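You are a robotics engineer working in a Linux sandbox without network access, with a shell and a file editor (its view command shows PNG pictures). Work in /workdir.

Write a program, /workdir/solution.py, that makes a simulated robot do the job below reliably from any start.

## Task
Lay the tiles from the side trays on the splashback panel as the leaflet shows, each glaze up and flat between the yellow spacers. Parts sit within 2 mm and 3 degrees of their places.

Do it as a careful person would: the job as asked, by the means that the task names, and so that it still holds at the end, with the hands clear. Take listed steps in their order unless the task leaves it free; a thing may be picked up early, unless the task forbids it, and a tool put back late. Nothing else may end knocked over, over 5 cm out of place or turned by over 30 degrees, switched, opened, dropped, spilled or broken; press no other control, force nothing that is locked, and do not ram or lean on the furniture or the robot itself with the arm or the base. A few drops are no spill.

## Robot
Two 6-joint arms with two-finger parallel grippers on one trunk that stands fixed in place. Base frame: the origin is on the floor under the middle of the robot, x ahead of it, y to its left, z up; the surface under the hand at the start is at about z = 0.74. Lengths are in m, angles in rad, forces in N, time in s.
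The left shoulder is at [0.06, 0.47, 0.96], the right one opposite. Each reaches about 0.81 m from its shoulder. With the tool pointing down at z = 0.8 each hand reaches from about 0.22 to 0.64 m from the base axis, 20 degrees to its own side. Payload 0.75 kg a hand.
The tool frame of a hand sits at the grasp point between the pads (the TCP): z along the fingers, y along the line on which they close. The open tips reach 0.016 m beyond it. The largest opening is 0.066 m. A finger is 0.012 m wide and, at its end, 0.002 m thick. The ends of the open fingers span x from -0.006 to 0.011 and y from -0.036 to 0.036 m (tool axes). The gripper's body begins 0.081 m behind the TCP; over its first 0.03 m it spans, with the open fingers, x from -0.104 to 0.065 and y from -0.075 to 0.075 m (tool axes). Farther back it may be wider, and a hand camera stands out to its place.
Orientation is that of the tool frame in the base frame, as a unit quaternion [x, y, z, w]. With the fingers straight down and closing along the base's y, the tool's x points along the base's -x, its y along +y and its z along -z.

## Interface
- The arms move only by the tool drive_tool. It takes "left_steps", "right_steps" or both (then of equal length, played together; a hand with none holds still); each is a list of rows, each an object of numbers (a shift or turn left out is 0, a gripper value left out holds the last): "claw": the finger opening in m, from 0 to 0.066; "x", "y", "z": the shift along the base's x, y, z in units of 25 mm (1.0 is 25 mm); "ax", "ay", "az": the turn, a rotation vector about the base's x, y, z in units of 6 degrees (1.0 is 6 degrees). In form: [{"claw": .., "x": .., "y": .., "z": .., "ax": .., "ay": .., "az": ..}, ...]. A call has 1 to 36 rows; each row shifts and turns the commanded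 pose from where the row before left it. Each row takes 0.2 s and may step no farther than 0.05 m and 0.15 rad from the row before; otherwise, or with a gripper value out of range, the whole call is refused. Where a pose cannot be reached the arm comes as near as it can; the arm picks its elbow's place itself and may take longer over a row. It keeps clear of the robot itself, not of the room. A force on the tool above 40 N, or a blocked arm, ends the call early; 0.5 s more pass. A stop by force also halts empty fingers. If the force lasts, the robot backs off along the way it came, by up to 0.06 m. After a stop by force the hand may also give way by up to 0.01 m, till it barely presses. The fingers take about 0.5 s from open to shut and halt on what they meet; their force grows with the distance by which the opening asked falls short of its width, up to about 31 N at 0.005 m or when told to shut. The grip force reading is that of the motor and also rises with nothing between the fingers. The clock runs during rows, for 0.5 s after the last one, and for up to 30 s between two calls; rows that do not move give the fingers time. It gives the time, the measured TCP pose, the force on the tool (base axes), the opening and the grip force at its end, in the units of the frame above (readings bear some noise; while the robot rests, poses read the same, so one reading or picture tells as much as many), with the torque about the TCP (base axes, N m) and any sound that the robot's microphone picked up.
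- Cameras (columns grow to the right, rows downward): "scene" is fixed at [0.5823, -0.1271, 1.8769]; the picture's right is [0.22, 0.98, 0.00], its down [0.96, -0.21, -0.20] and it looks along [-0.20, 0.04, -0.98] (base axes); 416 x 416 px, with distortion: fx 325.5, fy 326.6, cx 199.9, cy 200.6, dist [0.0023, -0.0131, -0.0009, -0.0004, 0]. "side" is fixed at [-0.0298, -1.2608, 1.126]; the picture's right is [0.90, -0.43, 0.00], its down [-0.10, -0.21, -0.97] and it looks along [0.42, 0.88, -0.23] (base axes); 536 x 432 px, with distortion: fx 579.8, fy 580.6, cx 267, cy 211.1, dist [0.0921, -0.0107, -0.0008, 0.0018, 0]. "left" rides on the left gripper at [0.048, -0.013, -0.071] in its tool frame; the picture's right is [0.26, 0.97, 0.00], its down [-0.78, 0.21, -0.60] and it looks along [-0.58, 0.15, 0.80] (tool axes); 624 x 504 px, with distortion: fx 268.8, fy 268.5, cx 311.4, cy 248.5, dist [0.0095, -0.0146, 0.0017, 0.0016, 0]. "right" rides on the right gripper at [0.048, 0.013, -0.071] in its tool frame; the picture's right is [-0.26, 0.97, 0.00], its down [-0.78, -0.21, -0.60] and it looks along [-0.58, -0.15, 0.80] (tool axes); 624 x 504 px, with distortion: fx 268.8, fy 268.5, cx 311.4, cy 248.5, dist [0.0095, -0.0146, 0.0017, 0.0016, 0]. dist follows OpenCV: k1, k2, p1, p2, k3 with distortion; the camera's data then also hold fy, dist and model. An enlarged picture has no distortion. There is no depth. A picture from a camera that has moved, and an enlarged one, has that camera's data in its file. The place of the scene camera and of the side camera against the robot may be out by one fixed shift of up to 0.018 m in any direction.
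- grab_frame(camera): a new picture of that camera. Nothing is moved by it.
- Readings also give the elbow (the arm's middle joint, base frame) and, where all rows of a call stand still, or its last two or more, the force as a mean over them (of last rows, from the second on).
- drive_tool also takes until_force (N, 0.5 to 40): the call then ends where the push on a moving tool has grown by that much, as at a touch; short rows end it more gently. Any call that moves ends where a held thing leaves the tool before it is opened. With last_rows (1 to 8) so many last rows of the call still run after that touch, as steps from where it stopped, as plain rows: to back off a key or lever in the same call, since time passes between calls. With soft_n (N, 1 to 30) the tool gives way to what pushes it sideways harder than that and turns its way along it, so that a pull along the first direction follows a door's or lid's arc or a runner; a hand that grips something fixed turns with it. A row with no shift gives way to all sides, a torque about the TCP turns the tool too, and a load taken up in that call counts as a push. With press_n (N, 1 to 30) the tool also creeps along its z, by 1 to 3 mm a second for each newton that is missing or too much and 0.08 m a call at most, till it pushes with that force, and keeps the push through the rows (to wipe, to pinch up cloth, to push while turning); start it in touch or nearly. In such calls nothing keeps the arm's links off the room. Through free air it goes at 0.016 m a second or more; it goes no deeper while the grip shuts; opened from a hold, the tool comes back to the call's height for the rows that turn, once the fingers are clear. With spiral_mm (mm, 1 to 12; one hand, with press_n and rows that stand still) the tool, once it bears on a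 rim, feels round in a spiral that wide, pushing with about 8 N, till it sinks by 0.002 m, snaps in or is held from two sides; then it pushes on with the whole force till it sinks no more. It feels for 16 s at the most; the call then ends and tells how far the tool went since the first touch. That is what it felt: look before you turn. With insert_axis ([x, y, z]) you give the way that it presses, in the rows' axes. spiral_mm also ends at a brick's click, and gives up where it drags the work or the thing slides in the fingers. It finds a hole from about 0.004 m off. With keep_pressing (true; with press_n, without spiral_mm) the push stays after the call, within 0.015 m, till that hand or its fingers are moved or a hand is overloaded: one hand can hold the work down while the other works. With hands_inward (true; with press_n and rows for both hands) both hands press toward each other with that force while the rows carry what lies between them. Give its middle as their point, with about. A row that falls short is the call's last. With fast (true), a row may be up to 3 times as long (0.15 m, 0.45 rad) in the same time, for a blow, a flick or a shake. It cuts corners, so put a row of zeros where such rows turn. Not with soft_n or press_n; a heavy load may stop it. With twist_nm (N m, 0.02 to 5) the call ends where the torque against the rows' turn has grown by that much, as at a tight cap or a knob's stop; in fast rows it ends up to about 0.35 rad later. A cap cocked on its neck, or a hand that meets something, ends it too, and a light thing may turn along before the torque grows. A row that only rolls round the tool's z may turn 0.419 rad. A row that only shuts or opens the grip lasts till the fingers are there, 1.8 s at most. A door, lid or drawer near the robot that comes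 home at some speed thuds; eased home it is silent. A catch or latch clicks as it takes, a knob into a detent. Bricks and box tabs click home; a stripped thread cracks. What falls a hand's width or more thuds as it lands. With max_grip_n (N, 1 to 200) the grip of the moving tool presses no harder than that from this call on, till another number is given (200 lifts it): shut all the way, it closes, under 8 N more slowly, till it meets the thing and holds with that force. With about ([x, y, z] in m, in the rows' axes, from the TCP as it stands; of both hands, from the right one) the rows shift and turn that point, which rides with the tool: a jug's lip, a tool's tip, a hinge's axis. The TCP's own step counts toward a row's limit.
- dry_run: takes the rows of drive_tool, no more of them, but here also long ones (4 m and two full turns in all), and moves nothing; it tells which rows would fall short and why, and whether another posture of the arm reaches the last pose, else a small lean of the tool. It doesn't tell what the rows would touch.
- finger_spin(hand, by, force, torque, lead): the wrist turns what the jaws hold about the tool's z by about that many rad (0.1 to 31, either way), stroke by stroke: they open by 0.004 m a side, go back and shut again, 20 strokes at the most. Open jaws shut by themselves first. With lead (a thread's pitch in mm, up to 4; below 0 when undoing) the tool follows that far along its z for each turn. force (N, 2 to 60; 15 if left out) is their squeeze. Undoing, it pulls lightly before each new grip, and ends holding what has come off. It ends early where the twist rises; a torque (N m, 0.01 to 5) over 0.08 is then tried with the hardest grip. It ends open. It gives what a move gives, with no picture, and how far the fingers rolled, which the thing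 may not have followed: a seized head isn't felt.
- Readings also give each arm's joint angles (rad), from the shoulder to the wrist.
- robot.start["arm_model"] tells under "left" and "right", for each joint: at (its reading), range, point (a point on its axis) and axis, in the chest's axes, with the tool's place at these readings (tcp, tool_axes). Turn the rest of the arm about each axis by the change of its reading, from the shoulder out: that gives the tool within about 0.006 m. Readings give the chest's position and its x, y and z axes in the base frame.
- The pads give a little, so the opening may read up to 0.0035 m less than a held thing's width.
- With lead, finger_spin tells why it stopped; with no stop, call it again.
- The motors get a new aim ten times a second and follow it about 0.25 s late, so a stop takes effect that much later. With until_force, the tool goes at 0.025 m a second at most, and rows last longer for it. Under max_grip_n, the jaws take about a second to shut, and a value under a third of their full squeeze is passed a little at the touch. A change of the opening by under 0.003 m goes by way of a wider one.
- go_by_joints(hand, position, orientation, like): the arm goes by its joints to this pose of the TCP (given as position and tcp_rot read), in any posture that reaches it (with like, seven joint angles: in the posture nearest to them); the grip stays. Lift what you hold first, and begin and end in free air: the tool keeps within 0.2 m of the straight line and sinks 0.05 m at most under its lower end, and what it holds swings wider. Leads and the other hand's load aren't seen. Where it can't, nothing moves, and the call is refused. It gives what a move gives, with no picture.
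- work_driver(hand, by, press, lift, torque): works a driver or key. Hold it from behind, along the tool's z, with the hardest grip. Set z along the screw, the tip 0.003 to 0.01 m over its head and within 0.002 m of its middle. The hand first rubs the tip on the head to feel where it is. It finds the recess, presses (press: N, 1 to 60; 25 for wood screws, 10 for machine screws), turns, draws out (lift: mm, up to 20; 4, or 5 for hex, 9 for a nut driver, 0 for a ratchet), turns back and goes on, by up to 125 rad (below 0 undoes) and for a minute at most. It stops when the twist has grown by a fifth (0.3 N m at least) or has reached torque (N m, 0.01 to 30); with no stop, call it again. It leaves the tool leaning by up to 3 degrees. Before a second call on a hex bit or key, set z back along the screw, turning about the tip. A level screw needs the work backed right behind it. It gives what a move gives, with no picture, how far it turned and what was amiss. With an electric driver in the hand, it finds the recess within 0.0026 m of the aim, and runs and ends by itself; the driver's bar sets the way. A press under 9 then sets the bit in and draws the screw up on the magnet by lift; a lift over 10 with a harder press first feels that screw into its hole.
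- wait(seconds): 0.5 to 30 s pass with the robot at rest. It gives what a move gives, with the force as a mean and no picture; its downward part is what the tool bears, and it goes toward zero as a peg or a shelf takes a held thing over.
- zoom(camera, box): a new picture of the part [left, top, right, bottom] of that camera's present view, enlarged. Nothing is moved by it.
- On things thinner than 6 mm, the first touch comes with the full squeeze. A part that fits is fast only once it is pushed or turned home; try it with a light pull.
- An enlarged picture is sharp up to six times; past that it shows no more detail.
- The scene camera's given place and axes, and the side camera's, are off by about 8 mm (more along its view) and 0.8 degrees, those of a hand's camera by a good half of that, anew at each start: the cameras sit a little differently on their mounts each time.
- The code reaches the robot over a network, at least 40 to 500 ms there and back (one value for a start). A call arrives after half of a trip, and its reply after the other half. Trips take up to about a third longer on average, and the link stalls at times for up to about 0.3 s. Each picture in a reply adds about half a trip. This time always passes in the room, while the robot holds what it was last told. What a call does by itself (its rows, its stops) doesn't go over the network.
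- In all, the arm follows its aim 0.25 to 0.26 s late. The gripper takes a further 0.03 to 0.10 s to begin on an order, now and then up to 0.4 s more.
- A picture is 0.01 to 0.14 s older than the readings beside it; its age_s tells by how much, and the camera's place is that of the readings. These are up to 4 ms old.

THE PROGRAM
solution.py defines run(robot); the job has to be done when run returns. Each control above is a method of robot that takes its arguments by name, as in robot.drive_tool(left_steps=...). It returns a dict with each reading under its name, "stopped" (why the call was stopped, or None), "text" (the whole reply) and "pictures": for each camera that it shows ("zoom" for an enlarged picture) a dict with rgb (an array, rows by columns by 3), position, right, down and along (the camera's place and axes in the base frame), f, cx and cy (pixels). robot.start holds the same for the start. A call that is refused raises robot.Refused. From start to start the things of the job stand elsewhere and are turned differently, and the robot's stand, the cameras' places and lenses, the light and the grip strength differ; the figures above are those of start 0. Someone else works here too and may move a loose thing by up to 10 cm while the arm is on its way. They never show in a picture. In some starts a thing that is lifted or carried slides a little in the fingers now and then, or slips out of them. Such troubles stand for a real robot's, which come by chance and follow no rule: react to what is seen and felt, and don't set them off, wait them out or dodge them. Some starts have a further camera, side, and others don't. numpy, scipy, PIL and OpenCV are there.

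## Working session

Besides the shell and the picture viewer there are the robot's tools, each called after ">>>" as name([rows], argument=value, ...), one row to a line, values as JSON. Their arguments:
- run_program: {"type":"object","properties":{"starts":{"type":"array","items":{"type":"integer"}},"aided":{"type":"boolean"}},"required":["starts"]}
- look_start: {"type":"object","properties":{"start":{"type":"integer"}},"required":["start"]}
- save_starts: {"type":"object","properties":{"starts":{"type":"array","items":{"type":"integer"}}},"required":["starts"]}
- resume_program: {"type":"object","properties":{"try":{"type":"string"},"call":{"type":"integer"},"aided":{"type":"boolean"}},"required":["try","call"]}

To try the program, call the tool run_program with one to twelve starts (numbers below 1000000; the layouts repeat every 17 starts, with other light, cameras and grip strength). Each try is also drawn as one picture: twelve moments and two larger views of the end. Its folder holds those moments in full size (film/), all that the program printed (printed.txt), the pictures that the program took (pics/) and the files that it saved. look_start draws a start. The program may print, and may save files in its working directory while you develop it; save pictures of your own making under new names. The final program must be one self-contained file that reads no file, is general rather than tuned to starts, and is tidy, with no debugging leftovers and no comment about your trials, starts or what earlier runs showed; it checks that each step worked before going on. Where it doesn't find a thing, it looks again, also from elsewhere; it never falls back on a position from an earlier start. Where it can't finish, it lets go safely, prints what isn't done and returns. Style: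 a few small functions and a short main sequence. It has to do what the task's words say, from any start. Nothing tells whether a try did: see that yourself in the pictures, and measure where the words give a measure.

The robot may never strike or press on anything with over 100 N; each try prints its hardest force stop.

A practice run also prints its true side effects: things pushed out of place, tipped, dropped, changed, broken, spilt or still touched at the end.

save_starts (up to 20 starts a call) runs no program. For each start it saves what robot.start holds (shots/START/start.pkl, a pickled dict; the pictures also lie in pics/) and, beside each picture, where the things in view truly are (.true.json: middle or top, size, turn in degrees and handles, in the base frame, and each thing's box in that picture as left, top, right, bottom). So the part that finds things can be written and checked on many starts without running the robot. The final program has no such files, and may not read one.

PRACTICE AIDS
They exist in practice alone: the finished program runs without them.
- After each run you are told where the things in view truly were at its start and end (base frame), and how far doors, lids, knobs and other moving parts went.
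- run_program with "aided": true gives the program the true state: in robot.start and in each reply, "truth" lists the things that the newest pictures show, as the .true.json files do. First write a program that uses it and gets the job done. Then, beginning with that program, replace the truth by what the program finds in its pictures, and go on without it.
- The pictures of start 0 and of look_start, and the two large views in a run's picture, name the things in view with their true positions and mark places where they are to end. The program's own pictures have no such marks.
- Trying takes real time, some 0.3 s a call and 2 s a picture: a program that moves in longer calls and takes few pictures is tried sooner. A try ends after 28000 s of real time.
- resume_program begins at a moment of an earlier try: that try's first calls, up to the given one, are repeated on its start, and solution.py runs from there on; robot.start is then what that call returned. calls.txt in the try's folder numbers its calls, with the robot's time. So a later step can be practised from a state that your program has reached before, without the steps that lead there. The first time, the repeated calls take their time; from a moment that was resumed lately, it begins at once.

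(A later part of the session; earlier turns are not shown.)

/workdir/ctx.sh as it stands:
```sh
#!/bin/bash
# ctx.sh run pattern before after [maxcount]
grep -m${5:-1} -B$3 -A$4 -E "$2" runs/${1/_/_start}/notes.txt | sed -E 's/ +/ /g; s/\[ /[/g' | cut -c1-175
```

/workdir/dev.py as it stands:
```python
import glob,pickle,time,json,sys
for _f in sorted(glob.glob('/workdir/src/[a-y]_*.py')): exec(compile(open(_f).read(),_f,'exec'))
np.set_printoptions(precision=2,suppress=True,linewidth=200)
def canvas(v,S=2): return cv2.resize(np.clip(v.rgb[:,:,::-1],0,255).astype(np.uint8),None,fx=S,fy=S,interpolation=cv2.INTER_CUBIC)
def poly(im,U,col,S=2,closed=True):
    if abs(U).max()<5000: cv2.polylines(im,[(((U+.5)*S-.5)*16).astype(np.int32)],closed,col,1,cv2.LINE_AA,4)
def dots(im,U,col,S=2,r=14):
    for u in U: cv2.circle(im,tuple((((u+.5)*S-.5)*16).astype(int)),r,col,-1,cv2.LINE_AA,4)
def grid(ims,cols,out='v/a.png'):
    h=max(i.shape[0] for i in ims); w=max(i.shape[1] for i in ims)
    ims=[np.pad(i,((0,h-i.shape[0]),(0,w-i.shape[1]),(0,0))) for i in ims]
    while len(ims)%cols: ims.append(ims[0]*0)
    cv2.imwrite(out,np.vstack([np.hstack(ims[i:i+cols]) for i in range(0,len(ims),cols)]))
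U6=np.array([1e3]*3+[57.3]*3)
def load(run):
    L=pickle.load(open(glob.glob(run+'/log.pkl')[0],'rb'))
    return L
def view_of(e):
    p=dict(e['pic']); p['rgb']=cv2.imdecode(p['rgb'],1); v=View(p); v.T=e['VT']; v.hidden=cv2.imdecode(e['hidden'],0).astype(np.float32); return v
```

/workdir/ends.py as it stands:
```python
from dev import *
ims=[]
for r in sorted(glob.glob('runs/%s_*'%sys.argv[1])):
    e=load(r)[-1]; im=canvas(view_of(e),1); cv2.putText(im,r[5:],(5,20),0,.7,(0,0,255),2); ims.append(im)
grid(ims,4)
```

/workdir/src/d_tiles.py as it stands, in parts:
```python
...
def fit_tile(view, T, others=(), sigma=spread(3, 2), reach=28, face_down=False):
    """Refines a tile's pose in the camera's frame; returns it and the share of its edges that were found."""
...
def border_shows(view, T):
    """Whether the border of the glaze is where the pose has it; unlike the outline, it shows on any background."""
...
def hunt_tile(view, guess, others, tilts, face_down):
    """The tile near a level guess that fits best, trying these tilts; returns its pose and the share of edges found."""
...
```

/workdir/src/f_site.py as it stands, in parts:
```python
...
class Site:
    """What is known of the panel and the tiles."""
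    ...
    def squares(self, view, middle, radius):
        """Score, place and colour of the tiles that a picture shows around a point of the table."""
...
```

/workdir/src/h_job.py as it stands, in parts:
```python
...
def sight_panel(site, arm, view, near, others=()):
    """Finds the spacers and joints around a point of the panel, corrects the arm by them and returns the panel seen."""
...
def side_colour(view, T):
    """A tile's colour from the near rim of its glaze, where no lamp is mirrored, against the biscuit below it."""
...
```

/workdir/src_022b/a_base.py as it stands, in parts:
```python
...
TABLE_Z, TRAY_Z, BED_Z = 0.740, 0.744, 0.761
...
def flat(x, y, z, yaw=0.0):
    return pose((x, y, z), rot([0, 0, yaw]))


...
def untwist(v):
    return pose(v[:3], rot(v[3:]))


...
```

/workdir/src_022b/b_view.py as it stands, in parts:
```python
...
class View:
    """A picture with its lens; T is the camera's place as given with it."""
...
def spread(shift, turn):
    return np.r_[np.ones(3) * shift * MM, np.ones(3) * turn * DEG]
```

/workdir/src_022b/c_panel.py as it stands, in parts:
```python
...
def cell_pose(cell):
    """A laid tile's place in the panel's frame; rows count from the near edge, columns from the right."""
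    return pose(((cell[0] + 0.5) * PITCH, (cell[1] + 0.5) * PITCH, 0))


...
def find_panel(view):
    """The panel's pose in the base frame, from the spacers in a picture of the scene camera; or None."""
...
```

View /workdir/v/a.png

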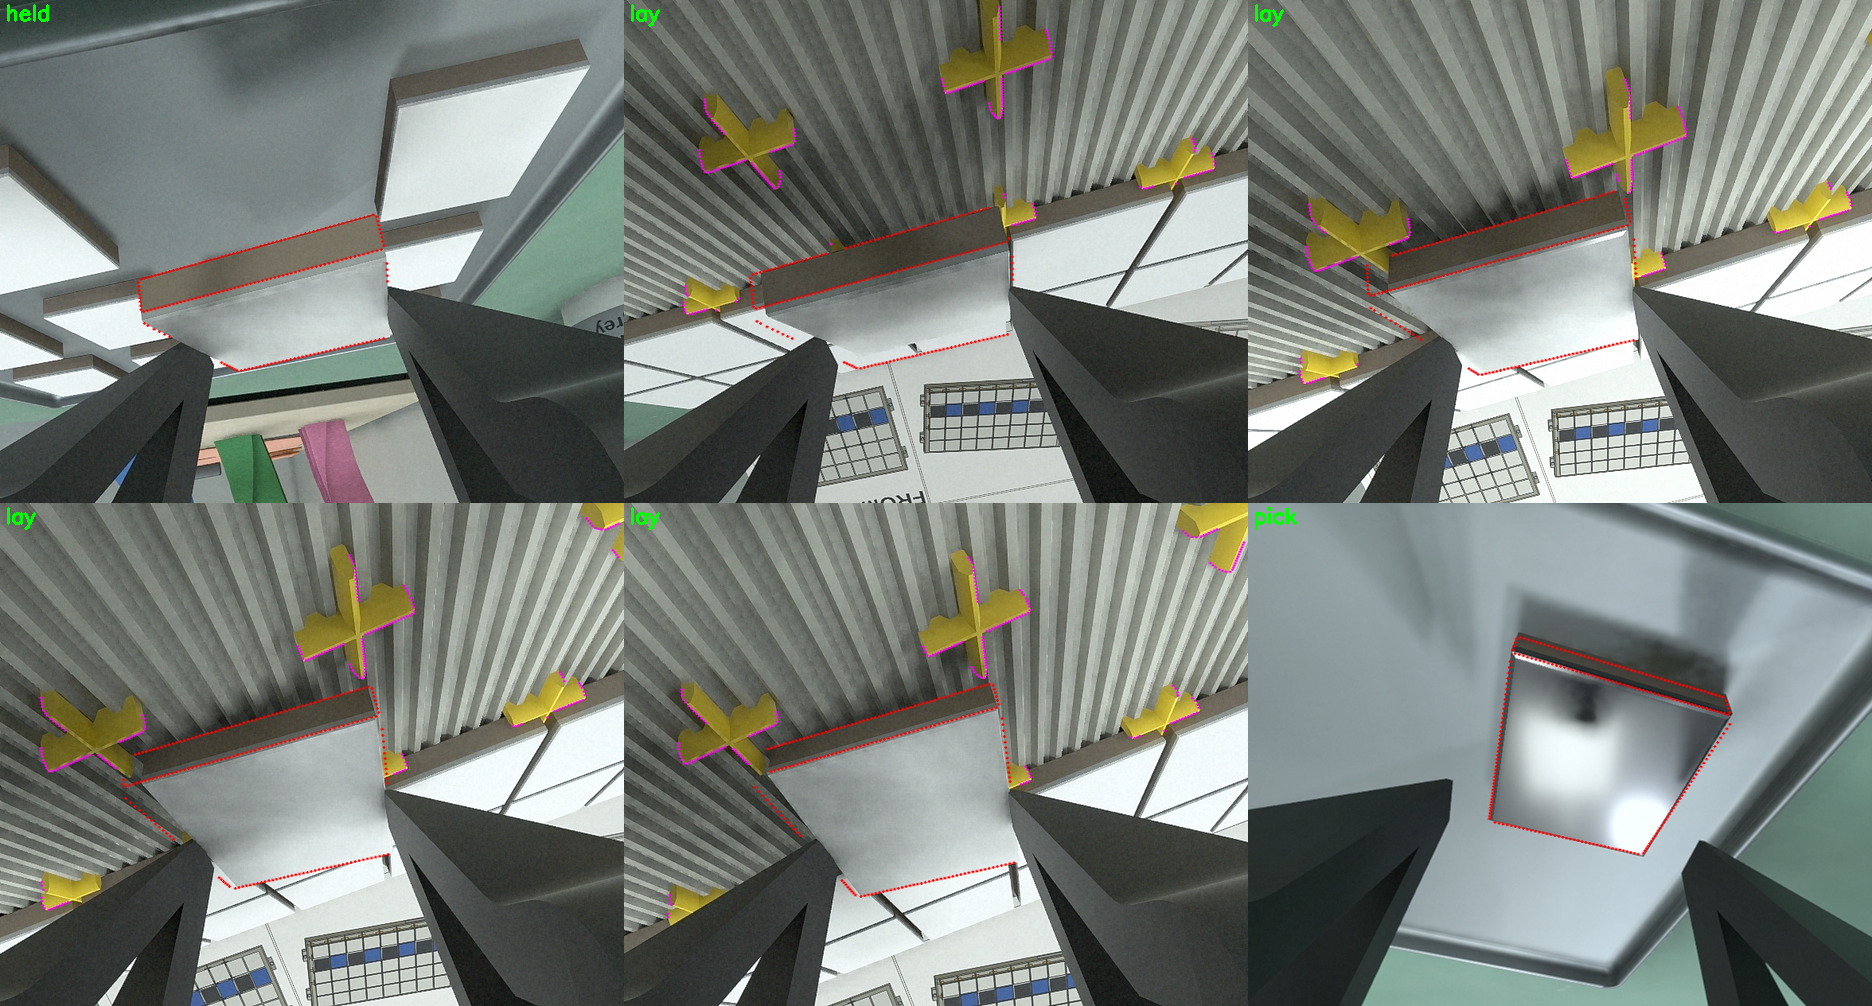

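>>> run_program(starts=[57,61,62,63,64,65,66,67,68,69,70,71])

```text
start 57: the program ran to its end; ended at 1034 s after 544 calls; force stops 0; side effects: none; picture: runs/027_start57/film.png
truly, at the start (base frame, m): small black tile middle [0.536, 0.349, 0.749], turned -103.0 degrees; small black tile middle [0.467, 0.352, 0.749], turned -19.0 degrees; small black tile middle [0.395, 0.384, 0.749], turned -104.0 degrees; small blue tile middle [0.552, 0.418, 0.749], turned -107.0 degrees; small blue tile middle [0.482, 0.436, 0.749], turned -105.0 degrees; small blue tile middle [0.414, 0.453, 0.749], turned -103.0 degrees; small white tile middle [0.669, -0.404, 0.749], turned -76.0 degrees; small white tile middle [0.598, -0.421, 0.749], turned -77.0 degrees; small white tile middle [0.53, -0.439, 0.749], turned -78.0 degrees; small white tile middle [0.459, -0.456, 0.749], turned -79.0 degrees; small white tile middle [0.65, -0.334, 0.749], turned -73.0 degrees; small white tile middle [0.58, -0.352, 0.749], turned -77.0 degrees; small white tile middle [0.512, -0.369, 0.749], turned -74.0 degrees; small white tile middle [0.442, -0.387, 0.749], turned -78.0 degrees; small white tile middle [0.633, -0.267, 0.749], turned -75.0 degrees; small white tile middle [0.563, -0.284, 0.749], turned -75.0 degrees
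truly, at the end (base frame, m): small black tile middle [0.496, -0.037, 0.766], turned -90.0 degrees; small black tile middle [0.495, 0.065, 0.766], turned 0.0 degrees; small black tile middle [0.496, -0.14, 0.766], turned -180.0 degrees; small blue tile middle [0.496, 0.014, 0.766], turned 180.0 degrees; small blue tile middle [0.496, -0.088, 0.766], turned -90.0 degrees; small blue tile middle [0.495, 0.118, 0.766], turned -180.0 degrees; small white tile middle [0.547, 0.014, 0.766], turned -90.0 degrees; small white tile middle [0.547, 0.065, 0.766], turned -90.0 degrees; small white tile middle [0.445, 0.014, 0.766], turned 0.0 degrees; small white tile middle [0.444, -0.141, 0.766], turned -90.0 degrees; small white tile middle [0.548, -0.088, 0.766], turned -90.0 degrees; small white tile middle [0.547, 0.117, 0.766], turned -90.0 degrees; small white tile middle [0.444, -0.088, 0.766], turned -90.0 degrees; small white tile middle [0.444, 0.117, 0.766], turned -90.0 degrees; small white tile middle [0.547, -0.037, 0.766], turned -90.0 degrees; small white tile middle [0.547, -0.141, 0.766], turned -90.0 degrees
laid 18

start 61: the program ran to its end; ended at 1046 s after 489 calls; force stops 0; side effects: none; picture: runs/027_start61/film.png
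truly, at the start (base frame, m): small black tile middle [0.565, 0.294, 0.749], turned -34.0 degrees; small black tile middle [0.492, 0.338, 0.749], turned -108.0 degrees; small black tile middle [0.423, 0.36, 0.749], turned -109.0 degrees; small blue tile middle [0.582, 0.383, 0.749], turned -111.0 degrees; small blue tile middle [0.514, 0.406, 0.749], turned -109.0 degrees; small blue tile middle [0.447, 0.427, 0.749], turned -107.0 degrees; small white tile middle [0.582, -0.479, 0.749], turned -87.0 degrees; small white tile middle [0.509, -0.484, 0.749], turned -87.0 degrees; small white tile middle [0.439, -0.489, 0.749], turned -88.0 degrees; small white tile middle [0.367, -0.493, 0.749], turned -89.0 degrees; small white tile middle [0.576, -0.407, 0.749], turned -83.0 degrees; small white tile middle [0.503, -0.413, 0.749], turned -87.0 degrees; small white tile middle [0.434, -0.417, 0.749], turned -84.0 degrees; small white tile middle [0.362, -0.422, 0.749], turned -88.0 degrees; small white tile middle [0.585, -0.328, 0.749], turned 144.0 degrees; small white tile middle [0.5, -0.342, 0.749], turned -85.0 degrees
truly, at the end (base frame, m): small black tile middle [0.495, 0.015, 0.766], turned 0.0 degrees; small black tile middle [0.496, -0.087, 0.766], turned -90.0 degrees; small black tile middle [0.495, -0.191, 0.766], turned -90.0 degrees; small blue tile middle [0.496, -0.035, 0.766], turned -90.0 degrees; small blue tile middle [0.495, 0.068, 0.766], turned -90.0 degrees; small blue tile middle [0.495, -0.138, 0.766], turned -90.0 degrees; small white tile middle [0.547, -0.035, 0.766], turned 0.0 degrees; small white tile middle [0.547, -0.138, 0.766], turned -90.0 degrees; small white tile middle [0.444, 0.068, 0.766], turned -180.0 degrees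; small white tile middle [0.444, -0.138, 0.766], turned -180.0 degrees; small white tile middle [0.547, 0.068, 0.766], turned -90.0 degrees; small white tile middle [0.547, -0.191, 0.766], turned -90.0 degrees; small white tile middle [0.445, -0.035, 0.766], turned 0.0 degrees; small white tile middle [0.444, -0.191, 0.766], turned -180.0 degrees; small white tile middle [0.548, 0.015, 0.766], turned -180.0 degrees; small white tile middle [0.547, -0.087, 0.766], turned -90.0 degrees
(1, 2) a tile was lost from sight
laid 18

start 62: the program ran to its end; ended at 805 s after 493 calls; force stops 0; side effects: none; picture: runs/027_start62/film.png
truly, at the start (base frame, m): small black tile middle [0.614, 0.365, 0.749], turned -72.0 degrees; small black tile middle [0.544, 0.344, 0.749], turned -73.0 degrees; small black tile middle [0.455, 0.325, 0.749], turned -71.0 degrees; small blue tile middle [0.593, 0.433, 0.749], turned -76.0 degrees; small blue tile middle [0.524, 0.413, 0.749], turned -74.0 degrees; small blue tile middle [0.456, 0.392, 0.749], turned -73.0 degrees; small white tile middle [0.54, -0.502, 0.749], turned -109.0 degrees; small white tile middle [0.471, -0.478, 0.749], turned -110.0 degrees; small white tile middle [0.404, -0.456, 0.749], turned -111.0 degrees; small white tile middle [0.336, -0.432, 0.749], turned -112.0 degrees; small white tile middle [0.562, -0.434, 0.749], turned -106.0 degrees; small white tile middle [0.493, -0.41, 0.749], turned -110.0 degrees; small white tile middle [0.428, -0.388, 0.749], turned -107.0 degrees; small white tile middle [0.359, -0.364, 0.749], turned -111.0 degrees; small white tile middle [0.585, -0.368, 0.749], turned -108.0 degrees; small white tile middle [0.519, -0.327, 0.749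], turned -106.0 degrees
truly, at the end (base frame, m): small black tile middle [0.496, 0.015, 0.766], turned -90.0 degrees; small black tile middle [0.496, -0.087, 0.766], turned -90.0 degrees; small black tile middle [0.496, -0.191, 0.766], turned -90.0 degrees; small blue tile middle [0.495, -0.035, 0.766], turned -90.0 degrees; small blue tile middle [0.495, 0.068, 0.766], turned -90.0 degrees; small blue tile middle [0.496, -0.138, 0.766], turned -90.0 degrees; small white tile middle [0.547, -0.087, 0.766], turned -90.0 degrees; small white tile middle [0.444, -0.035, 0.766], turned -90.0 degrees; small white tile middle [0.444, -0.138, 0.766], turned -180.0 degrees; small white tile middle [0.444, -0.191, 0.766], turned -180.0 degrees; small white tile middle [0.547, 0.067, 0.766], turned -90.0 degrees; small white tile middle [0.547, -0.138, 0.766], turned -90.0 degrees; small white tile middle [0.444, 0.015, 0.766], turned -90.0 degrees; small white tile middle [0.444, -0.087, 0.766], turned -90.0 degrees; small white tile middle [0.548, 0.015, 0.766], turned -90.0 degrees; small white tile middle [0.547, -0.035, 0.766], turned -90.0 degrees
laid 18

start 63: the program ran to its end; ended at 834 s after 490 calls; force stops 0; side effects: none; picture: runs/027_start63/film.png
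truly, at the start (base frame, m): small black tile middle [0.57, 0.319, 0.749], turned -80.0 degrees; small black tile middle [0.498, 0.308, 0.749], turned -81.0 degrees; small black tile middle [0.427, 0.297, 0.749], turned -82.0 degrees; small blue tile middle [0.558, 0.389, 0.749], turned -84.0 degrees; small blue tile middle [0.487, 0.379, 0.749], turned -82.0 degrees; small blue tile middle [0.418, 0.368, 0.749], turned -81.0 degrees; small white tile middle [0.593, -0.481, 0.749], turned 176.0 degrees; small white tile middle [0.504, -0.477, 0.749], turned -81.0 degrees; small white tile middle [0.434, -0.489, 0.749], turned -83.0 degrees; small white tile middle [0.363, -0.5, 0.749], turned -84.0 degrees; small white tile middle [0.563, -0.394, 0.749], turned -78.0 degrees; small white tile middle [0.491, -0.406, 0.749], turned -82.0 degrees; small white tile middle [0.422, -0.418, 0.749], turned -79.0 degrees; small white tile middle [0.351, -0.429, 0.749], turned -83.0 degrees; small white tile middle [0.551, -0.325, 0.749], turned -80.0 degrees; small white tile middle [0.48, -0.337, 0.749], turned -80.0 degrees
truly, at the end (base frame, m): small black tile middle [0.496, 0.016, 0.766], turned -90.0 degrees; small black tile middle [0.496, -0.087, 0.766], turned -90.0 degrees; small black tile middle [0.495, -0.191, 0.766], turned -90.0 degrees; small blue tile middle [0.496, -0.035, 0.766], turned 0.0 degrees; small blue tile middle [0.495, 0.067, 0.766], turned -90.0 degrees; small blue tile middle [0.496, -0.138, 0.766], turned -90.0 degrees; small white tile middle [0.547, 0.016, 0.766], turned -90.0 degrees; small white tile middle [0.547, -0.087, 0.766], turned -90.0 degrees; small white tile middle [0.445, 0.016, 0.766], turned 0.0 degrees; small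 white tile middle [0.444, -0.087, 0.766], turned 0.0 degrees; small white tile middle [0.547, -0.035, 0.766], turned 0.0 degrees; small white tile middle [0.547, -0.191, 0.766], turned -90.0 degrees; small white tile middle [0.444, 0.068, 0.766], turned -90.0 degrees; small white tile middle [0.444, -0.191, 0.766], turned 0.0 degrees; small white tile middle [0.547, 0.068, 0.766], turned -90.0 degrees; small white tile middle [0.547, -0.138, 0.766], turned -90.0 degrees
(1, 5) a tile was lost from sight
laid 18

start 64: the program ran to its end; ended at 857 s after 481 calls; force stops 0; side effects: none; picture: runs/027_start64/film.png
truly, at the start (base frame, m): small black tile middle [0.577, 0.309, 0.749], turned -95.0 degrees; small black tile middle [0.505, 0.317, 0.749], turned -96.0 degrees; small black tile middle [0.433, 0.324, 0.749], turned -96.0 degrees; small blue tile middle [0.584, 0.38, 0.749], turned -99.0 degrees; small blue tile middle [0.512, 0.388, 0.749], turned -97.0 degrees; small blue tile middle [0.442, 0.395, 0.749], turned -95.0 degrees; small white tile middle [0.598, -0.468, 0.749], turned 149.0 degrees; small white tile middle [0.519, -0.476, 0.749], turned -76.0 degrees; small white tile middle [0.451, -0.495, 0.749], turned -77.0 degrees; small white tile middle [0.381, -0.513, 0.749], turned -78.0 degrees; small white tile middle [0.57, -0.388, 0.749], turned -72.0 degrees; small white tile middle [0.5, -0.407, 0.749], turned -76.0 degrees; small white tile middle [0.432, -0.425, 0.749], turned -73.0 degrees; small white tile middle [0.363, -0.444, 0.749], turned -77.0 degrees; small white tile middle [0.552, -0.321, 0.749], turned -74.0 degrees; small white tile middle [0.482, -0.339, 0.749], turned -74.0 degrees
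truly, at the end (base frame, m): small black tile middle [0.496, 0.015, 0.766], turned -90.0 degrees; small black tile middle [0.496, -0.087, 0.766], turned -90.0 degrees; small black tile middle [0.495, -0.191, 0.766], turned -90.0 degrees; small blue tile middle [0.496, -0.035, 0.766], turned -180.0 degrees; small blue tile middle [0.495, 0.067, 0.766], turned -90.0 degrees; small blue tile middle [0.496, -0.138, 0.766], turned -90.0 degrees; small white tile middle [0.547, -0.035, 0.766], turned 180.0 degrees; small white tile middle [0.547, 0.067, 0.766], turned -90.0 degrees; small white tile middle [0.444, -0.035, 0.766], turned -90.0 degrees; small white tile middle [0.444, 0.067, 0.766], turned 0.0 degrees; small white tile middle [0.547, -0.087, 0.766], turned -90.0 degrees; small white tile middle [0.547, -0.138, 0.766], turned -90.0 degrees; small white tile middle [0.445, 0.015, 0.766], turned 0.0 degrees; small white tile middle [0.444, -0.138, 0.766], turned 0.0 degrees; small white tile middle [0.547, 0.015, 0.766], turned -90.0 degrees; small white tile middle [0.546, -0.191, 0.766], turned -90.0 degrees
laid 18

start 65: the program ran to its end; ended at 1041 s after 534 calls; force stops 0; side effects: none; picture: runs/027_start65/film.png
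truly, at the start (base frame, m): small black tile middle [0.532, 0.296, 0.749], turned -80.0 degrees; small black tile middle [0.464, 0.273, 0.749], turned -11.0 degrees; small black tile middle [0.389, 0.274, 0.749], turned -81.0 degrees; small blue tile middle [0.52, 0.367, 0.749], turned -84.0 degrees; small blue tile middle [0.449, 0.356, 0.749], turned -82.0 degrees; small blue tile middle [0.38, 0.345, 0.749], turned -80.0 degrees; small white tile middle [0.581, -0.523, 0.749], turned -99.0 degrees; small white tile middle [0.509, -0.512, 0.749], turned -99.0 degrees; small white tile middle [0.439, -0.503, 0.749], turned -100.0 degrees; small white tile middle [0.368, -0.492, 0.749], turned -101.0 degrees; small white tile middle [0.59, -0.451, 0.749], turned -95.0 degrees; small white tile middle [0.518, -0.441, 0.749], turned -99.0 degrees; small white tile middle [0.449, -0.431, 0.749], turned -96.0 degrees; small white tile middle [0.378, -0.421, 0.749], turned -100.0 degrees; small white tile middle [0.6, -0.382, 0.749], turned -97.0 degrees; small white tile middle [0.529, -0.372, 0.749], turned -97.0 degrees
truly, at the end (base frame, m): small black tile middle [0.496, -0.034, 0.766], turned -90.0 degrees; small black tile middle [0.496, -0.137, 0.766], turned 0.0 degrees; small black tile middle [0.495, -0.241, 0.766], turned -90.0 degrees; small blue tile middle [0.496, 0.018, 0.766], turned 0.0 degrees; small blue tile middle [0.496, -0.085, 0.766], turned -90.0 degrees; small blue tile middle [0.495, -0.188, 0.766], turned -90.0 degrees; small white tile middle [0.547, -0.085, 0.766], turned -90.0 degrees; small white tile middle [0.547, -0.241, 0.766], turned -90.0 degrees; small white tile middle [0.444, -0.085, 0.766], turned 180.0 degrees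; small white tile middle [0.444, -0.241, 0.766], turned -180.0 degrees; small white tile middle [0.547, 0.018, 0.766], turned 0.0 degrees; small white tile middle [0.547, -0.188, 0.766], turned -90.0 degrees; small white tile middle [0.444, -0.034, 0.766], turned -89.0 degrees; small white tile middle [0.444, -0.188, 0.766], turned -180.0 degrees; small white tile middle [0.547, -0.034, 0.766], turned -180.0 degrees; small white tile middle [0.547, -0.137, 0.766], turned -90.0 degrees
(2, 5) a tile cannot be laid as it is held
(1, 1) a tile slipped out of the fingers
laid 18

start 66: the program ran to its end; ended at 1072 s after 624 calls; force stops 0; side effects: none; picture: runs/027_start66/film.png
truly, at the start (base frame, m): small black tile middle [0.535, 0.385, 0.749], turned -65.0 degrees; small black tile middle [0.468, 0.356, 0.749], turned -66.0 degrees; small black tile middle [0.402, 0.326, 0.749], turned -67.0 degrees; small blue tile middle [0.505, 0.45, 0.749], turned -69.0 degrees; small blue tile middle [0.439, 0.421, 0.749], turned -67.0 degrees; small blue tile middle [0.375, 0.392, 0.749], turned -65.0 degrees; small white tile middle [0.721, -0.439, 0.749], turned -95.0 degrees; small white tile middle [0.648, -0.433, 0.749], turned -95.0 degrees; small white tile middle [0.578, -0.428, 0.749], turned -97.0 degrees; small white tile middle [0.506, -0.421, 0.749], turned -98.0 degrees; small white tile middle [0.725, -0.367, 0.749], turned -92.0 degrees; small white tile middle [0.653, -0.362, 0.749], turned -96.0 degrees; small white tile middle [0.583, -0.356, 0.749], turned -93.0 degrees; small white tile middle [0.512, -0.35, 0.749], turned -97.0 degrees; small white tile middle [0.731, -0.298, 0.749], turned -94.0 degrees;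 small white tile middle [0.659, -0.291, 0.749], turned -94.0 degrees
truly, at the end (base frame, m): small black tile middle [0.496, -0.037, 0.766], turned -90.0 degrees; small black tile middle [0.496, 0.065, 0.766], turned -90.0 degrees; small black tile middle [0.495, -0.141, 0.766], turned -90.0 degrees; small blue tile middle [0.496, 0.014, 0.766], turned 0.0 degrees; small blue tile middle [0.496, -0.088, 0.766], turned 0.0 degrees; small blue tile middle [0.495, 0.117, 0.766], turned 0.0 degrees; small white tile middle [0.444, 0.014, 0.766], turned -90.0 degrees; small white tile middle [0.547, 0.065, 0.766], turned -90.0 degrees; small white tile middle [0.547, 0.117, 0.766], turned -89.0 degrees; small white tile middle [0.444, 0.065, 0.766], turned -90.0 degrees; small white tile middle [0.547, -0.037, 0.766], turned -90.0 degrees; small white tile middle [0.444, -0.141, 0.766], turned -90.0 degrees; small white tile middle [0.547, -0.088, 0.766], turned -90.0 degrees; small white tile middle [0.444, -0.088, 0.766], turned -90.0 degrees; small white tile middle [0.444, 0.118, 0.766], turned -90.0 degrees; small white tile middle [0.548, 0.014, 0.766], turned -90.0 degrees
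(2, 3) a tile slipped out of the fingers
(2, 1) stopped in row 4 (right hand): the held thing left
(2, 5) stopped in row 5 (right hand): the held thing left
(0, 4) stopped in row 16 (right hand): the held thing lef
(0, 1) stopped in row 9 (right hand): the held thing left
laid 18

start 67: the program ran to its end; ended at 1005 s after 513 calls; force stops 0; side effects: none; picture: runs/027_start67/film.png
truly, at the start (base frame, m): small black tile middle [0.623, 0.389, 0.749], turned -73.0 degrees; small black tile middle [0.553, 0.37, 0.749], turned -74.0 degrees; small black tile middle [0.483, 0.35, 0.749], turned -75.0 degrees; small blue tile middle [0.603, 0.458, 0.749], turned -77.0 degrees; small blue tile middle [0.533, 0.439, 0.749], turned -75.0 degrees; small blue tile middle [0.466, 0.419, 0.749], turned -74.0 degrees; small white tile middle [0.644, -0.508, 0.749], turned -125.0 degrees; small white tile middle [0.582, -0.473, 0.749], turned -111.0 degrees; small white tile middle [0.516, -0.448, 0.749], turned -113.0 degrees; small white tile middle [0.449, -0.421, 0.749], turned -114.0 degrees; small white tile middle [0.675, -0.431, 0.749], turned -108.0 degrees; small white tile middle [0.607, -0.405, 0.749], turned -112.0 degrees; small white tile middle [0.542, -0.38, 0.749], turned -109.0 degrees; small white tile middle [0.474, -0.355, 0.749], turned -113.0 degrees; small white tile middle [0.699, -0.366, 0.749], turned -110.0 degrees; small white tile middle [0.633, -0.34, 0.749], turned -110.0 degrees
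truly, at the end (base frame, m): small black tile middle [0.495, -0.037, 0.766], turned -90.0 degrees; small black tile middle [0.495, 0.065, 0.766], turned -90.0 degrees; small black tile middle [0.496, -0.141, 0.766], turned -90.0 degrees; small blue tile middle [0.496, 0.014, 0.766], turned -90.0 degrees; small blue tile middle [0.496, -0.088, 0.766], turned -90.0 degrees; small blue tile middle [0.495, 0.118, 0.766], turned -90.0 degrees; small white tile middle [0.547, -0.088, 0.766], turned -90.0 degrees; small white tile middle [0.445, 0.014, 0.766], turned -90.0 degrees; small white tile middle [0.444, -0.088, 0.766], turned -90.0 degrees; small white tile middle [0.444, -0.141, 0.766], turned -90.0 degrees; small white tile middle [0.547, -0.037, 0.766], turned -90.0 degrees; small white tile middle [0.547, 0.117, 0.766], turned -90.0 degrees; small white tile middle [0.444, 0.065, 0.766], turned -90.0 degrees; small white tile middle [0.444, 0.117, 0.766], turned -90.0 degrees; small white tile middle [0.547, 0.014, 0.766], turned -90.0 degrees; small white tile middle [0.547, 0.065, 0.766], turned -90.0 degrees
(1, 2) a tile was lost from sight
laid 18

start 68: the program ran to its end; ended at 876 s after 503 calls; force stops 0; side effects: none; picture: runs/027_start68/film.png
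truly, at the start (base frame, m): small black tile middle [0.517, 0.326, 0.749], turned -76.0 degrees; small black tile middle [0.446, 0.31, 0.749], turned -77.0 degrees; small black tile middle [0.376, 0.293, 0.749], turned -77.0 degrees; small blue tile middle [0.5, 0.395, 0.749], turned -80.0 degrees; small blue tile middle [0.43, 0.379, 0.749], turned -78.0 degrees; small blue tile middle [0.361, 0.363, 0.749], turned -76.0 degrees; small white tile middle [0.621, -0.478, 0.749], turned -77.0 degrees; small white tile middle [0.55, -0.495, 0.749], turned -77.0 degrees; small white tile middle [0.482, -0.512, 0.749], turned -79.0 degrees; small white tile middle [0.411, -0.528, 0.749], turned -79.0 degrees; small white tile middle [0.603, -0.408, 0.749], turned -74.0 degrees; small white tile middle [0.532, -0.425, 0.749], turned -77.0 degrees; small white tile middle [0.465, -0.442, 0.749], turned -75.0 degrees; small white tile middle [0.395, -0.459, 0.749], turned -78.0 degrees; small white tile middle [0.586, -0.34, 0.749], turned -76.0 degrees; small white tile middle [0.517, -0.357, 0.749], turned -75.0 degrees
truly, at the end (base frame, m): small black tile middle [0.495, 0.015, 0.766], turned -90.0 degrees; small black tile middle [0.496, -0.087, 0.766], turned -90.0 degrees; small black tile middle [0.496, -0.191, 0.766], turned -90.0 degrees; small blue tile middle [0.496, -0.035, 0.766], turned -90.0 degrees; small blue tile middle [0.495, 0.068, 0.766], turned -90.0 degrees; small blue tile middle [0.495, -0.138, 0.766], turned -90.0 degrees; small white tile middle [0.547, 0.015, 0.766], turned -90.0 degrees; small white tile middle [0.547, -0.087, 0.766], turned -90.0 degrees; small white tile middle [0.444, 0.015, 0.766], turned 0.0 degrees; small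 white tile middle [0.444, -0.087, 0.766], turned 0.0 degrees; small white tile middle [0.547, -0.035, 0.766], turned 0.0 degrees; small white tile middle [0.547, -0.138, 0.766], turned -90.0 degrees; small white tile middle [0.444, -0.035, 0.766], turned -90.0 degrees; small white tile middle [0.444, -0.138, 0.766], turned 0.0 degrees; small white tile middle [0.547, 0.068, 0.766], turned -90.0 degrees; small white tile middle [0.547, -0.191, 0.766], turned -90.0 degrees
laid 18

start 69: the program ran to its end; ended at 800 s after 484 calls; force stops 0; side effects: none; picture: runs/027_start69/film.png
truly, at the start (base frame, m): small black tile middle [0.49, 0.291, 0.749], turned -96.0 degrees; small black tile middle [0.417, 0.301, 0.749], turned -97.0 degrees; small black tile middle [0.346, 0.31, 0.749], turned -98.0 degrees; small blue tile middle [0.498, 0.362, 0.749], turned -100.0 degrees; small blue tile middle [0.426, 0.372, 0.749], turned -98.0 degrees; small blue tile middle [0.357, 0.381, 0.749], turned -97.0 degrees; small white tile middle [0.667, -0.528, 0.749], turned -10.0 degrees; small white tile middle [0.602, -0.511, 0.749], turned -100.0 degrees; small white tile middle [0.533, -0.5, 0.749], turned -101.0 degrees; small white tile middle [0.461, -0.488, 0.749], turned -102.0 degrees; small white tile middle [0.684, -0.451, 0.749], turned -96.0 degrees; small white tile middle [0.613, -0.44, 0.749], turned -100.0 degrees; small white tile middle [0.544, -0.429, 0.749], turned -97.0 degrees; small white tile middle [0.473, -0.417, 0.749], turned -101.0 degrees; small white tile middle [0.695, -0.382, 0.749], turned -98.0 degrees; small white tile middle [0.625, -0.37, 0.749], turned -98.0 degrees
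truly, at the end (base frame, m): small black tile middle [0.495, 0.015, 0.766], turned -180.0 degrees; small black tile middle [0.496, -0.087, 0.766], turned -90.0 degrees; small black tile middle [0.495, -0.191, 0.766], turned -180.0 degrees; small blue tile middle [0.496, -0.035, 0.766], turned 180.0 degrees; small blue tile middle [0.496, 0.068, 0.766], turned -90.0 degrees; small blue tile middle [0.496, -0.139, 0.766], turned -180.0 degrees; small white tile middle [0.546, 0.067, 0.766], turned 0.0 degrees; small white tile middle [0.547, -0.191, 0.766], turned -90.0 degrees; small white tile middle [0.444, 0.067, 0.766], turned -90.0 degrees; small white tile middle [0.443, -0.191, 0.766], turned -90.0 degrees; small white tile middle [0.547, -0.035, 0.766], turned -90.0 degrees; small white tile middle [0.547, -0.138, 0.766], turned -90.0 degrees; small white tile middle [0.444, -0.035, 0.766], turned -90.0 degrees; small white tile middle [0.444, -0.138, 0.766], turned -90.0 degrees; small white tile middle [0.547, 0.015, 0.766], turned -90.0 degrees; small white tile middle [0.547, -0.087, 0.766], turned -90.0 degrees
laid 18

start 70: the program ran to its end; ended at 1128 s after 579 calls; force stops 0; side effects: none; picture: runs/027_start70/film.png
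truly, at the start (base frame, m): small black tile middle [0.54, 0.361, 0.749], turned -103.0 degrees; small black tile middle [0.469, 0.379, 0.749], turned -104.0 degrees; small black tile middle [0.399, 0.397, 0.749], turned -105.0 degrees; small blue tile middle [0.556, 0.43, 0.749], turned -107.0 degrees; small blue tile middle [0.487, 0.448, 0.749], turned -105.0 degrees; small blue tile middle [0.418, 0.465, 0.749], turned -103.0 degrees; small white tile middle [0.675, -0.423, 0.749], turned -74.0 degrees; small white tile middle [0.605, -0.444, 0.749], turned -74.0 degrees; small white tile middle [0.538, -0.465, 0.749], turned -76.0 degrees; small white tile middle [0.468, -0.485, 0.749], turned -76.0 degrees; small white tile middle [0.653, -0.355, 0.749], turned -71.0 degrees; small white tile middle [0.584, -0.376, 0.749], turned -74.0 degrees; small white tile middle [0.517, -0.396, 0.749], turned -72.0 degrees; small white tile middle [0.448, -0.416, 0.749], turned -75.0 degrees; small white tile middle [0.633, -0.288, 0.749], turned -73.0 degrees; small white tile middle [0.568, -0.294, 0.749], turned 25.0 degrees
truly, at the end (base frame, m): small black tile middle [0.496, -0.037, 0.766], turned -90.0 degrees; small black tile middle [0.495, 0.065, 0.766], turned -90.0 degrees; small black tile middle [0.495, -0.141, 0.766], turned 180.0 degrees; small blue tile middle [0.496, 0.014, 0.766], turned 180.0 degrees; small blue tile middle [0.495, -0.088, 0.766], turned -90.0 degrees; small blue tile middle [0.496, 0.117, 0.766], turned -90.0 degrees; small white tile middle [0.547, -0.037, 0.766], turned -90.0 degrees; small white tile middle [0.547, -0.088, 0.766], turned -90.0 degrees; small white tile middle [0.444, 0.014, 0.766], turned 0.0 degrees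; small white tile middle [0.444, -0.088, 0.766], turned -90.0 degrees; small white tile middle [0.548, 0.015, 0.766], turned -90.0 degrees; small white tile middle [0.547, 0.117, 0.766], turned -90.0 degrees; small white tile middle [0.444, -0.038, 0.766], turned -90.0 degrees; small white tile middle [0.444, 0.117, 0.766], turned -90.0 degrees; small white tile middle [0.547, 0.066, 0.766], turned -1.0 degrees; small white tile middle [0.547, -0.141, 0.766], turned 0.0 degrees
(2, 4) stopped in row 8 (left hand): the held thing left 
(1, 3) stopped in row 15 (left hand): the held thing left
(0, 4) stopped in row 8 (right hand): the held thing left
laid 18

start 71: the program ran to its end; ended at 842 s after 507 calls; force stops 0; side effects: none; picture: runs/027_start71/film.png
truly, at the start (base frame, m): small black tile middle [0.576, 0.302, 0.749], turned -88.0 degrees; small black tile middle [0.503, 0.301, 0.749], turned -89.0 degrees; small black tile middle [0.431, 0.299, 0.749], turned -89.0 degrees; small blue tile middle [0.574, 0.373, 0.749], turned -92.0 degrees; small blue tile middle [0.502, 0.372, 0.749], turned -90.0 degrees; small blue tile middle [0.431, 0.37, 0.749], turned -88.0 degrees; small white tile middle [0.553, -0.532, 0.749], turned -109.0 degrees; small white tile middle [0.484, -0.51, 0.749], turned -109.0 degrees; small white tile middle [0.417, -0.488, 0.749], turned -111.0 degrees; small white tile middle [0.349, -0.464, 0.749], turned -111.0 degrees; small white tile middle [0.575, -0.464, 0.749], turned -106.0 degrees; small white tile middle [0.506, -0.441, 0.749], turned -109.0 degrees; small white tile middle [0.44, -0.419, 0.749], turned -107.0 degrees; small white tile middle [0.371, -0.396, 0.749], turned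 -110.0 degrees; small white tile middle [0.614, -0.391, 0.749], turned 81.0 degrees; small white tile middle [0.529, -0.375, 0.749], turned -107.0 degrees
truly, at the end (base frame, m): small black tile middle [0.496, 0.015, 0.766], turned -90.0 degrees; small black tile middle [0.496, -0.087, 0.766], turned -90.0 degrees; small black tile middle [0.495, -0.191, 0.766], turned -90.0 degrees; small blue tile middle [0.496, -0.035, 0.766], turned -90.0 degrees; small blue tile middle [0.495, 0.068, 0.766], turned -90.0 degrees; small blue tile middle [0.496, -0.138, 0.766], turned -90.0 degrees; small white tile middle [0.548, -0.086, 0.766], turned -90.0 degrees; small white tile middle [0.547, -0.19, 0.766], turned -90.0 degrees; small white tile middle [0.444, -0.087, 0.766], turned -179.0 degrees; small white tile middle [0.444, -0.191, 0.766], turned -180.0 degrees; small white tile middle [0.547, 0.068, 0.766], turned -90.0 degrees; small white tile middle [0.547, -0.138, 0.766], turned -90.0 degrees; small white tile middle [0.444, -0.035, 0.766], turned -90.0 degrees; small white tile middle [0.445, -0.138, 0.766], turned -180.0 degrees; small white tile middle [0.547, 0.015, 0.766], turned 0.0 degrees; small white tile middle [0.548, -0.035, 0.766], turned -90.0 degrees
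laid 18
```

```bash
cd /workdir; for d in runs/027_start*; do echo -n "${d:14}: "; grep -m1 "^survey" $d/notes.txt | sed -E 's/\([^)]*\)//g' | tr ' ' '\n' | grep -E "^(whi|bla|blu|bar)" | sort | uniq -c | tr -s ' \n' ' '; grep "^survey" $d/notes.txt | tail -1 | cut -c1-100; done; for r in 61 63 67; do ./ctx.sh 027_$r "lost from sight" 3 0; done; python3 ends.py 027
```

```text
57:  3 bla 3 blu 12 whi survey 0  unshown []
61:  3 bla 3 blu 12 whi survey 0  unshown []
62:  3 bla 3 blu 12 whi survey 0  unshown []
63:  3 bla 3 blu 12 whi survey 0  unshown []
64:  3 bla 3 blu 12 whi survey 0  unshown []
65:  3 bla 3 blu 12 whi survey 0  unshown []
66:  3 bla 3 blu 12 whi survey 0  unshown []
67:  3 bla 3 blu 12 whi survey 0  unshown []
68:  3 bla 3 blu 12 whi survey 0  unshown []
69:  3 bla 3 blu 12 whi survey 0  unshown []
70:  2 bla 3 blu 13 whi survey 0  unshown []
71:  3 bla 3 blu 12 whi survey 0  unshown []
MOVE (1, 2) black left stage [461. 334. -18.] lean 18 back 1 t 499.0
 spot 1.00 [0.17 -0.28 0.1 -0.89 0.81 0.1 ] 0.49
 pick 0.00 [-0.03 0.01 -0.03 -0. 0. 0. ] black [110. 115. 109.] [115. 120. 114.] [112. 117. 110.] [-0.1, 0.5, 4.4]
TROUBLE a tile was lost from sight 507.9
MOVE (1, 5) blue left direct [560. 359. 6.] lean 18 back 1 t 304.9
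 spot 0.82 [4.01 7.53 3.82 1.33 2.62 0.23] 1.32
 pick 0.59 [1.33 -3.04 1.55 0.48 -0. 0.74] blue [22. 35. 59.] [40. 35. 27.] [47. 66. 100.] [-1.2, -0.5, 3.5]
TROUBLE a tile was lost from sight 312.3
MOVE (1, 2) black right direct [359.26 0. 0. ] lean 18 back 1 t 427.2
 spot 0.97 [-0.28 0.17 1.03 0.49 0.66 -0.03] 0.26
 pick 0.16 [-3.08 -0.13 -3.89 0.17 0.38 -0.11] black [57. 72. 59.] [60. 76. 62.] [63. 79. 66.] [1.2, 1.5, 4.6]
TROUBLE a tile was lost from sight 446.3
```

View /workdir/v/a.png

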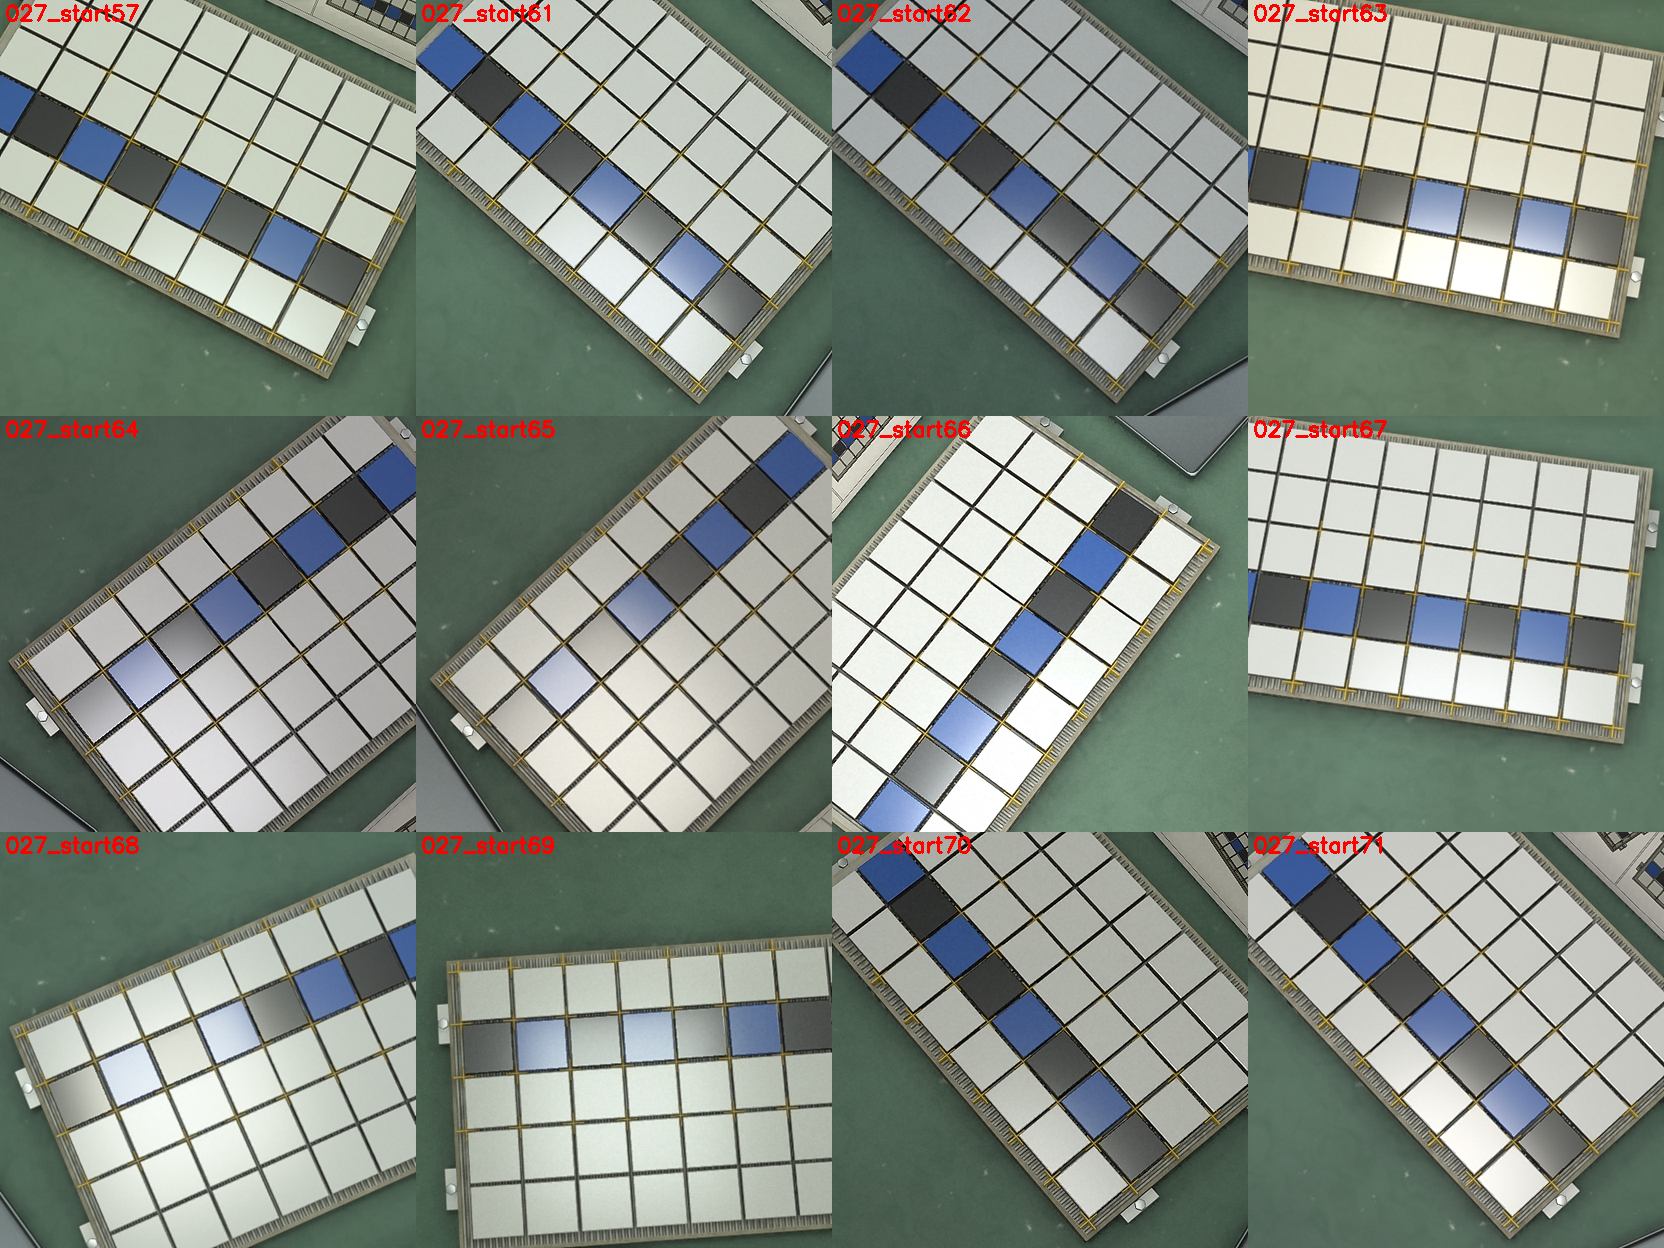

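```bash
cd /workdir && cp -r src src_027 && cat > t34.py <<'E'
from dev import *
import traceback,collections,warnings
warnings.simplefilter('error')
LOG=[];rec=say=lambda *a,**k:None
L=[e for e in load('runs/027_start66') if e['tag'] in('lay','laid','spot','pick','examine')]
rng=np.random.default_rng(int(sys.argv[1])); errs=collections.Counter()
class A:
    def learn(s,*a): pass
site=Site(None); site.panel=flat(.418,-.166,BED_Z)
t0=time.time(); n=0
while time.time()-t0<240:
    e=L[rng.integers(len(L))]; v=view_of(e); n+=1
    if rng.random()<.25:
        p=dict(e['pic']); p['rgb']=np.full((*v.size[::-1],3),rng.choice([0,128,255]),np.uint8); T=v.T; v=View(p); v.T=T
    s=rng.choice([.005,.03,.1,.3]); d=untwist(np.r_[rng.normal(0,s,3),rng.normal(0,s*3,3)])
    T=(e.get('T0') if e.get('T0') is not None else e['H'])@d; v.T=v.T@d
    site.laid={(r,c) for r in range(5) for c in range(8) if r>2 or c>5 or rng.random()<rng.choice([0,.5,1.])}
    fd=rng.random()<.3
    for name,f in dict(fit=lambda:fit_tile(v,T,[flat(.05,0,0)],spread(2,1),18,fd),hunt=lambda:hunt_tile(v,T,[T@flat(.05,0,0)],(),fd),border=lambda:border_shows(v,T),
        col=lambda:side_colour(v,T),panel=lambda:sight_panel(site,A(),v,cell_pose((1,2))[:3,3],[cell_pose((1,2))]),sq=lambda:site.squares(v,flat(.4,0,TRAY_Z),.15),fp=lambda:find_panel(v)).items():
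        try: f()
        except Trouble: pass
        except Exception as x:
            tb=traceback.extract_tb(x.__traceback__); errs[name,type(x).__name__,str(x)[:70],tb[-1].name,tuple(t.name+':%d'%t.lineno for t in tb[2:5])]+=1
print(n)
for k,c in errs.items(): print(c,k)
E
(OMP_NUM_THREADS=1 python3 t34.py 1 & OMP_NUM_THREADS=1 python3 t34.py 2; wait)
```

```text
163
155 ('panel', 'NameError', "name 'rec' is not defined", 'sight_panel', ('sight_panel:29',))
163 ('sq', 'NameError', "name 'rec' is not defined", 'squares', ('squares:88',))
162
155 ('panel', 'NameError', "name 'rec' is not defined", 'sight_panel', ('sight_panel:29',))
162 ('sq', 'NameError', "name 'rec' is not defined", 'squares', ('squares:88',))Exception ignored in: <_io.FileIO name='runs/027_start66/log.pkl' mode='rb' closefd=True>
Traceback (most recent call last):
  File "/workdir/dev.py", line 16, in load
    L=pickle.load(open(glob.glob(run+'/log.pkl')[0],'rb'))
ResourceWarning: unclosed file <_io.BufferedReader name='runs/027_start66/log.pkl'>
Exception ignored in: <_io.FileIO name='runs/027_start66/log.pkl' mode='rb' closefd=True>
Traceback (most recent call last):
  File "/workdir/dev.py", line 16, in load
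    L=pickle.load(open(glob.glob(run+'/log.pkl')[0],'rb'))
ResourceWarning: unclosed file <_io.BufferedReader name='runs/027_start66/log.pkl'>
```

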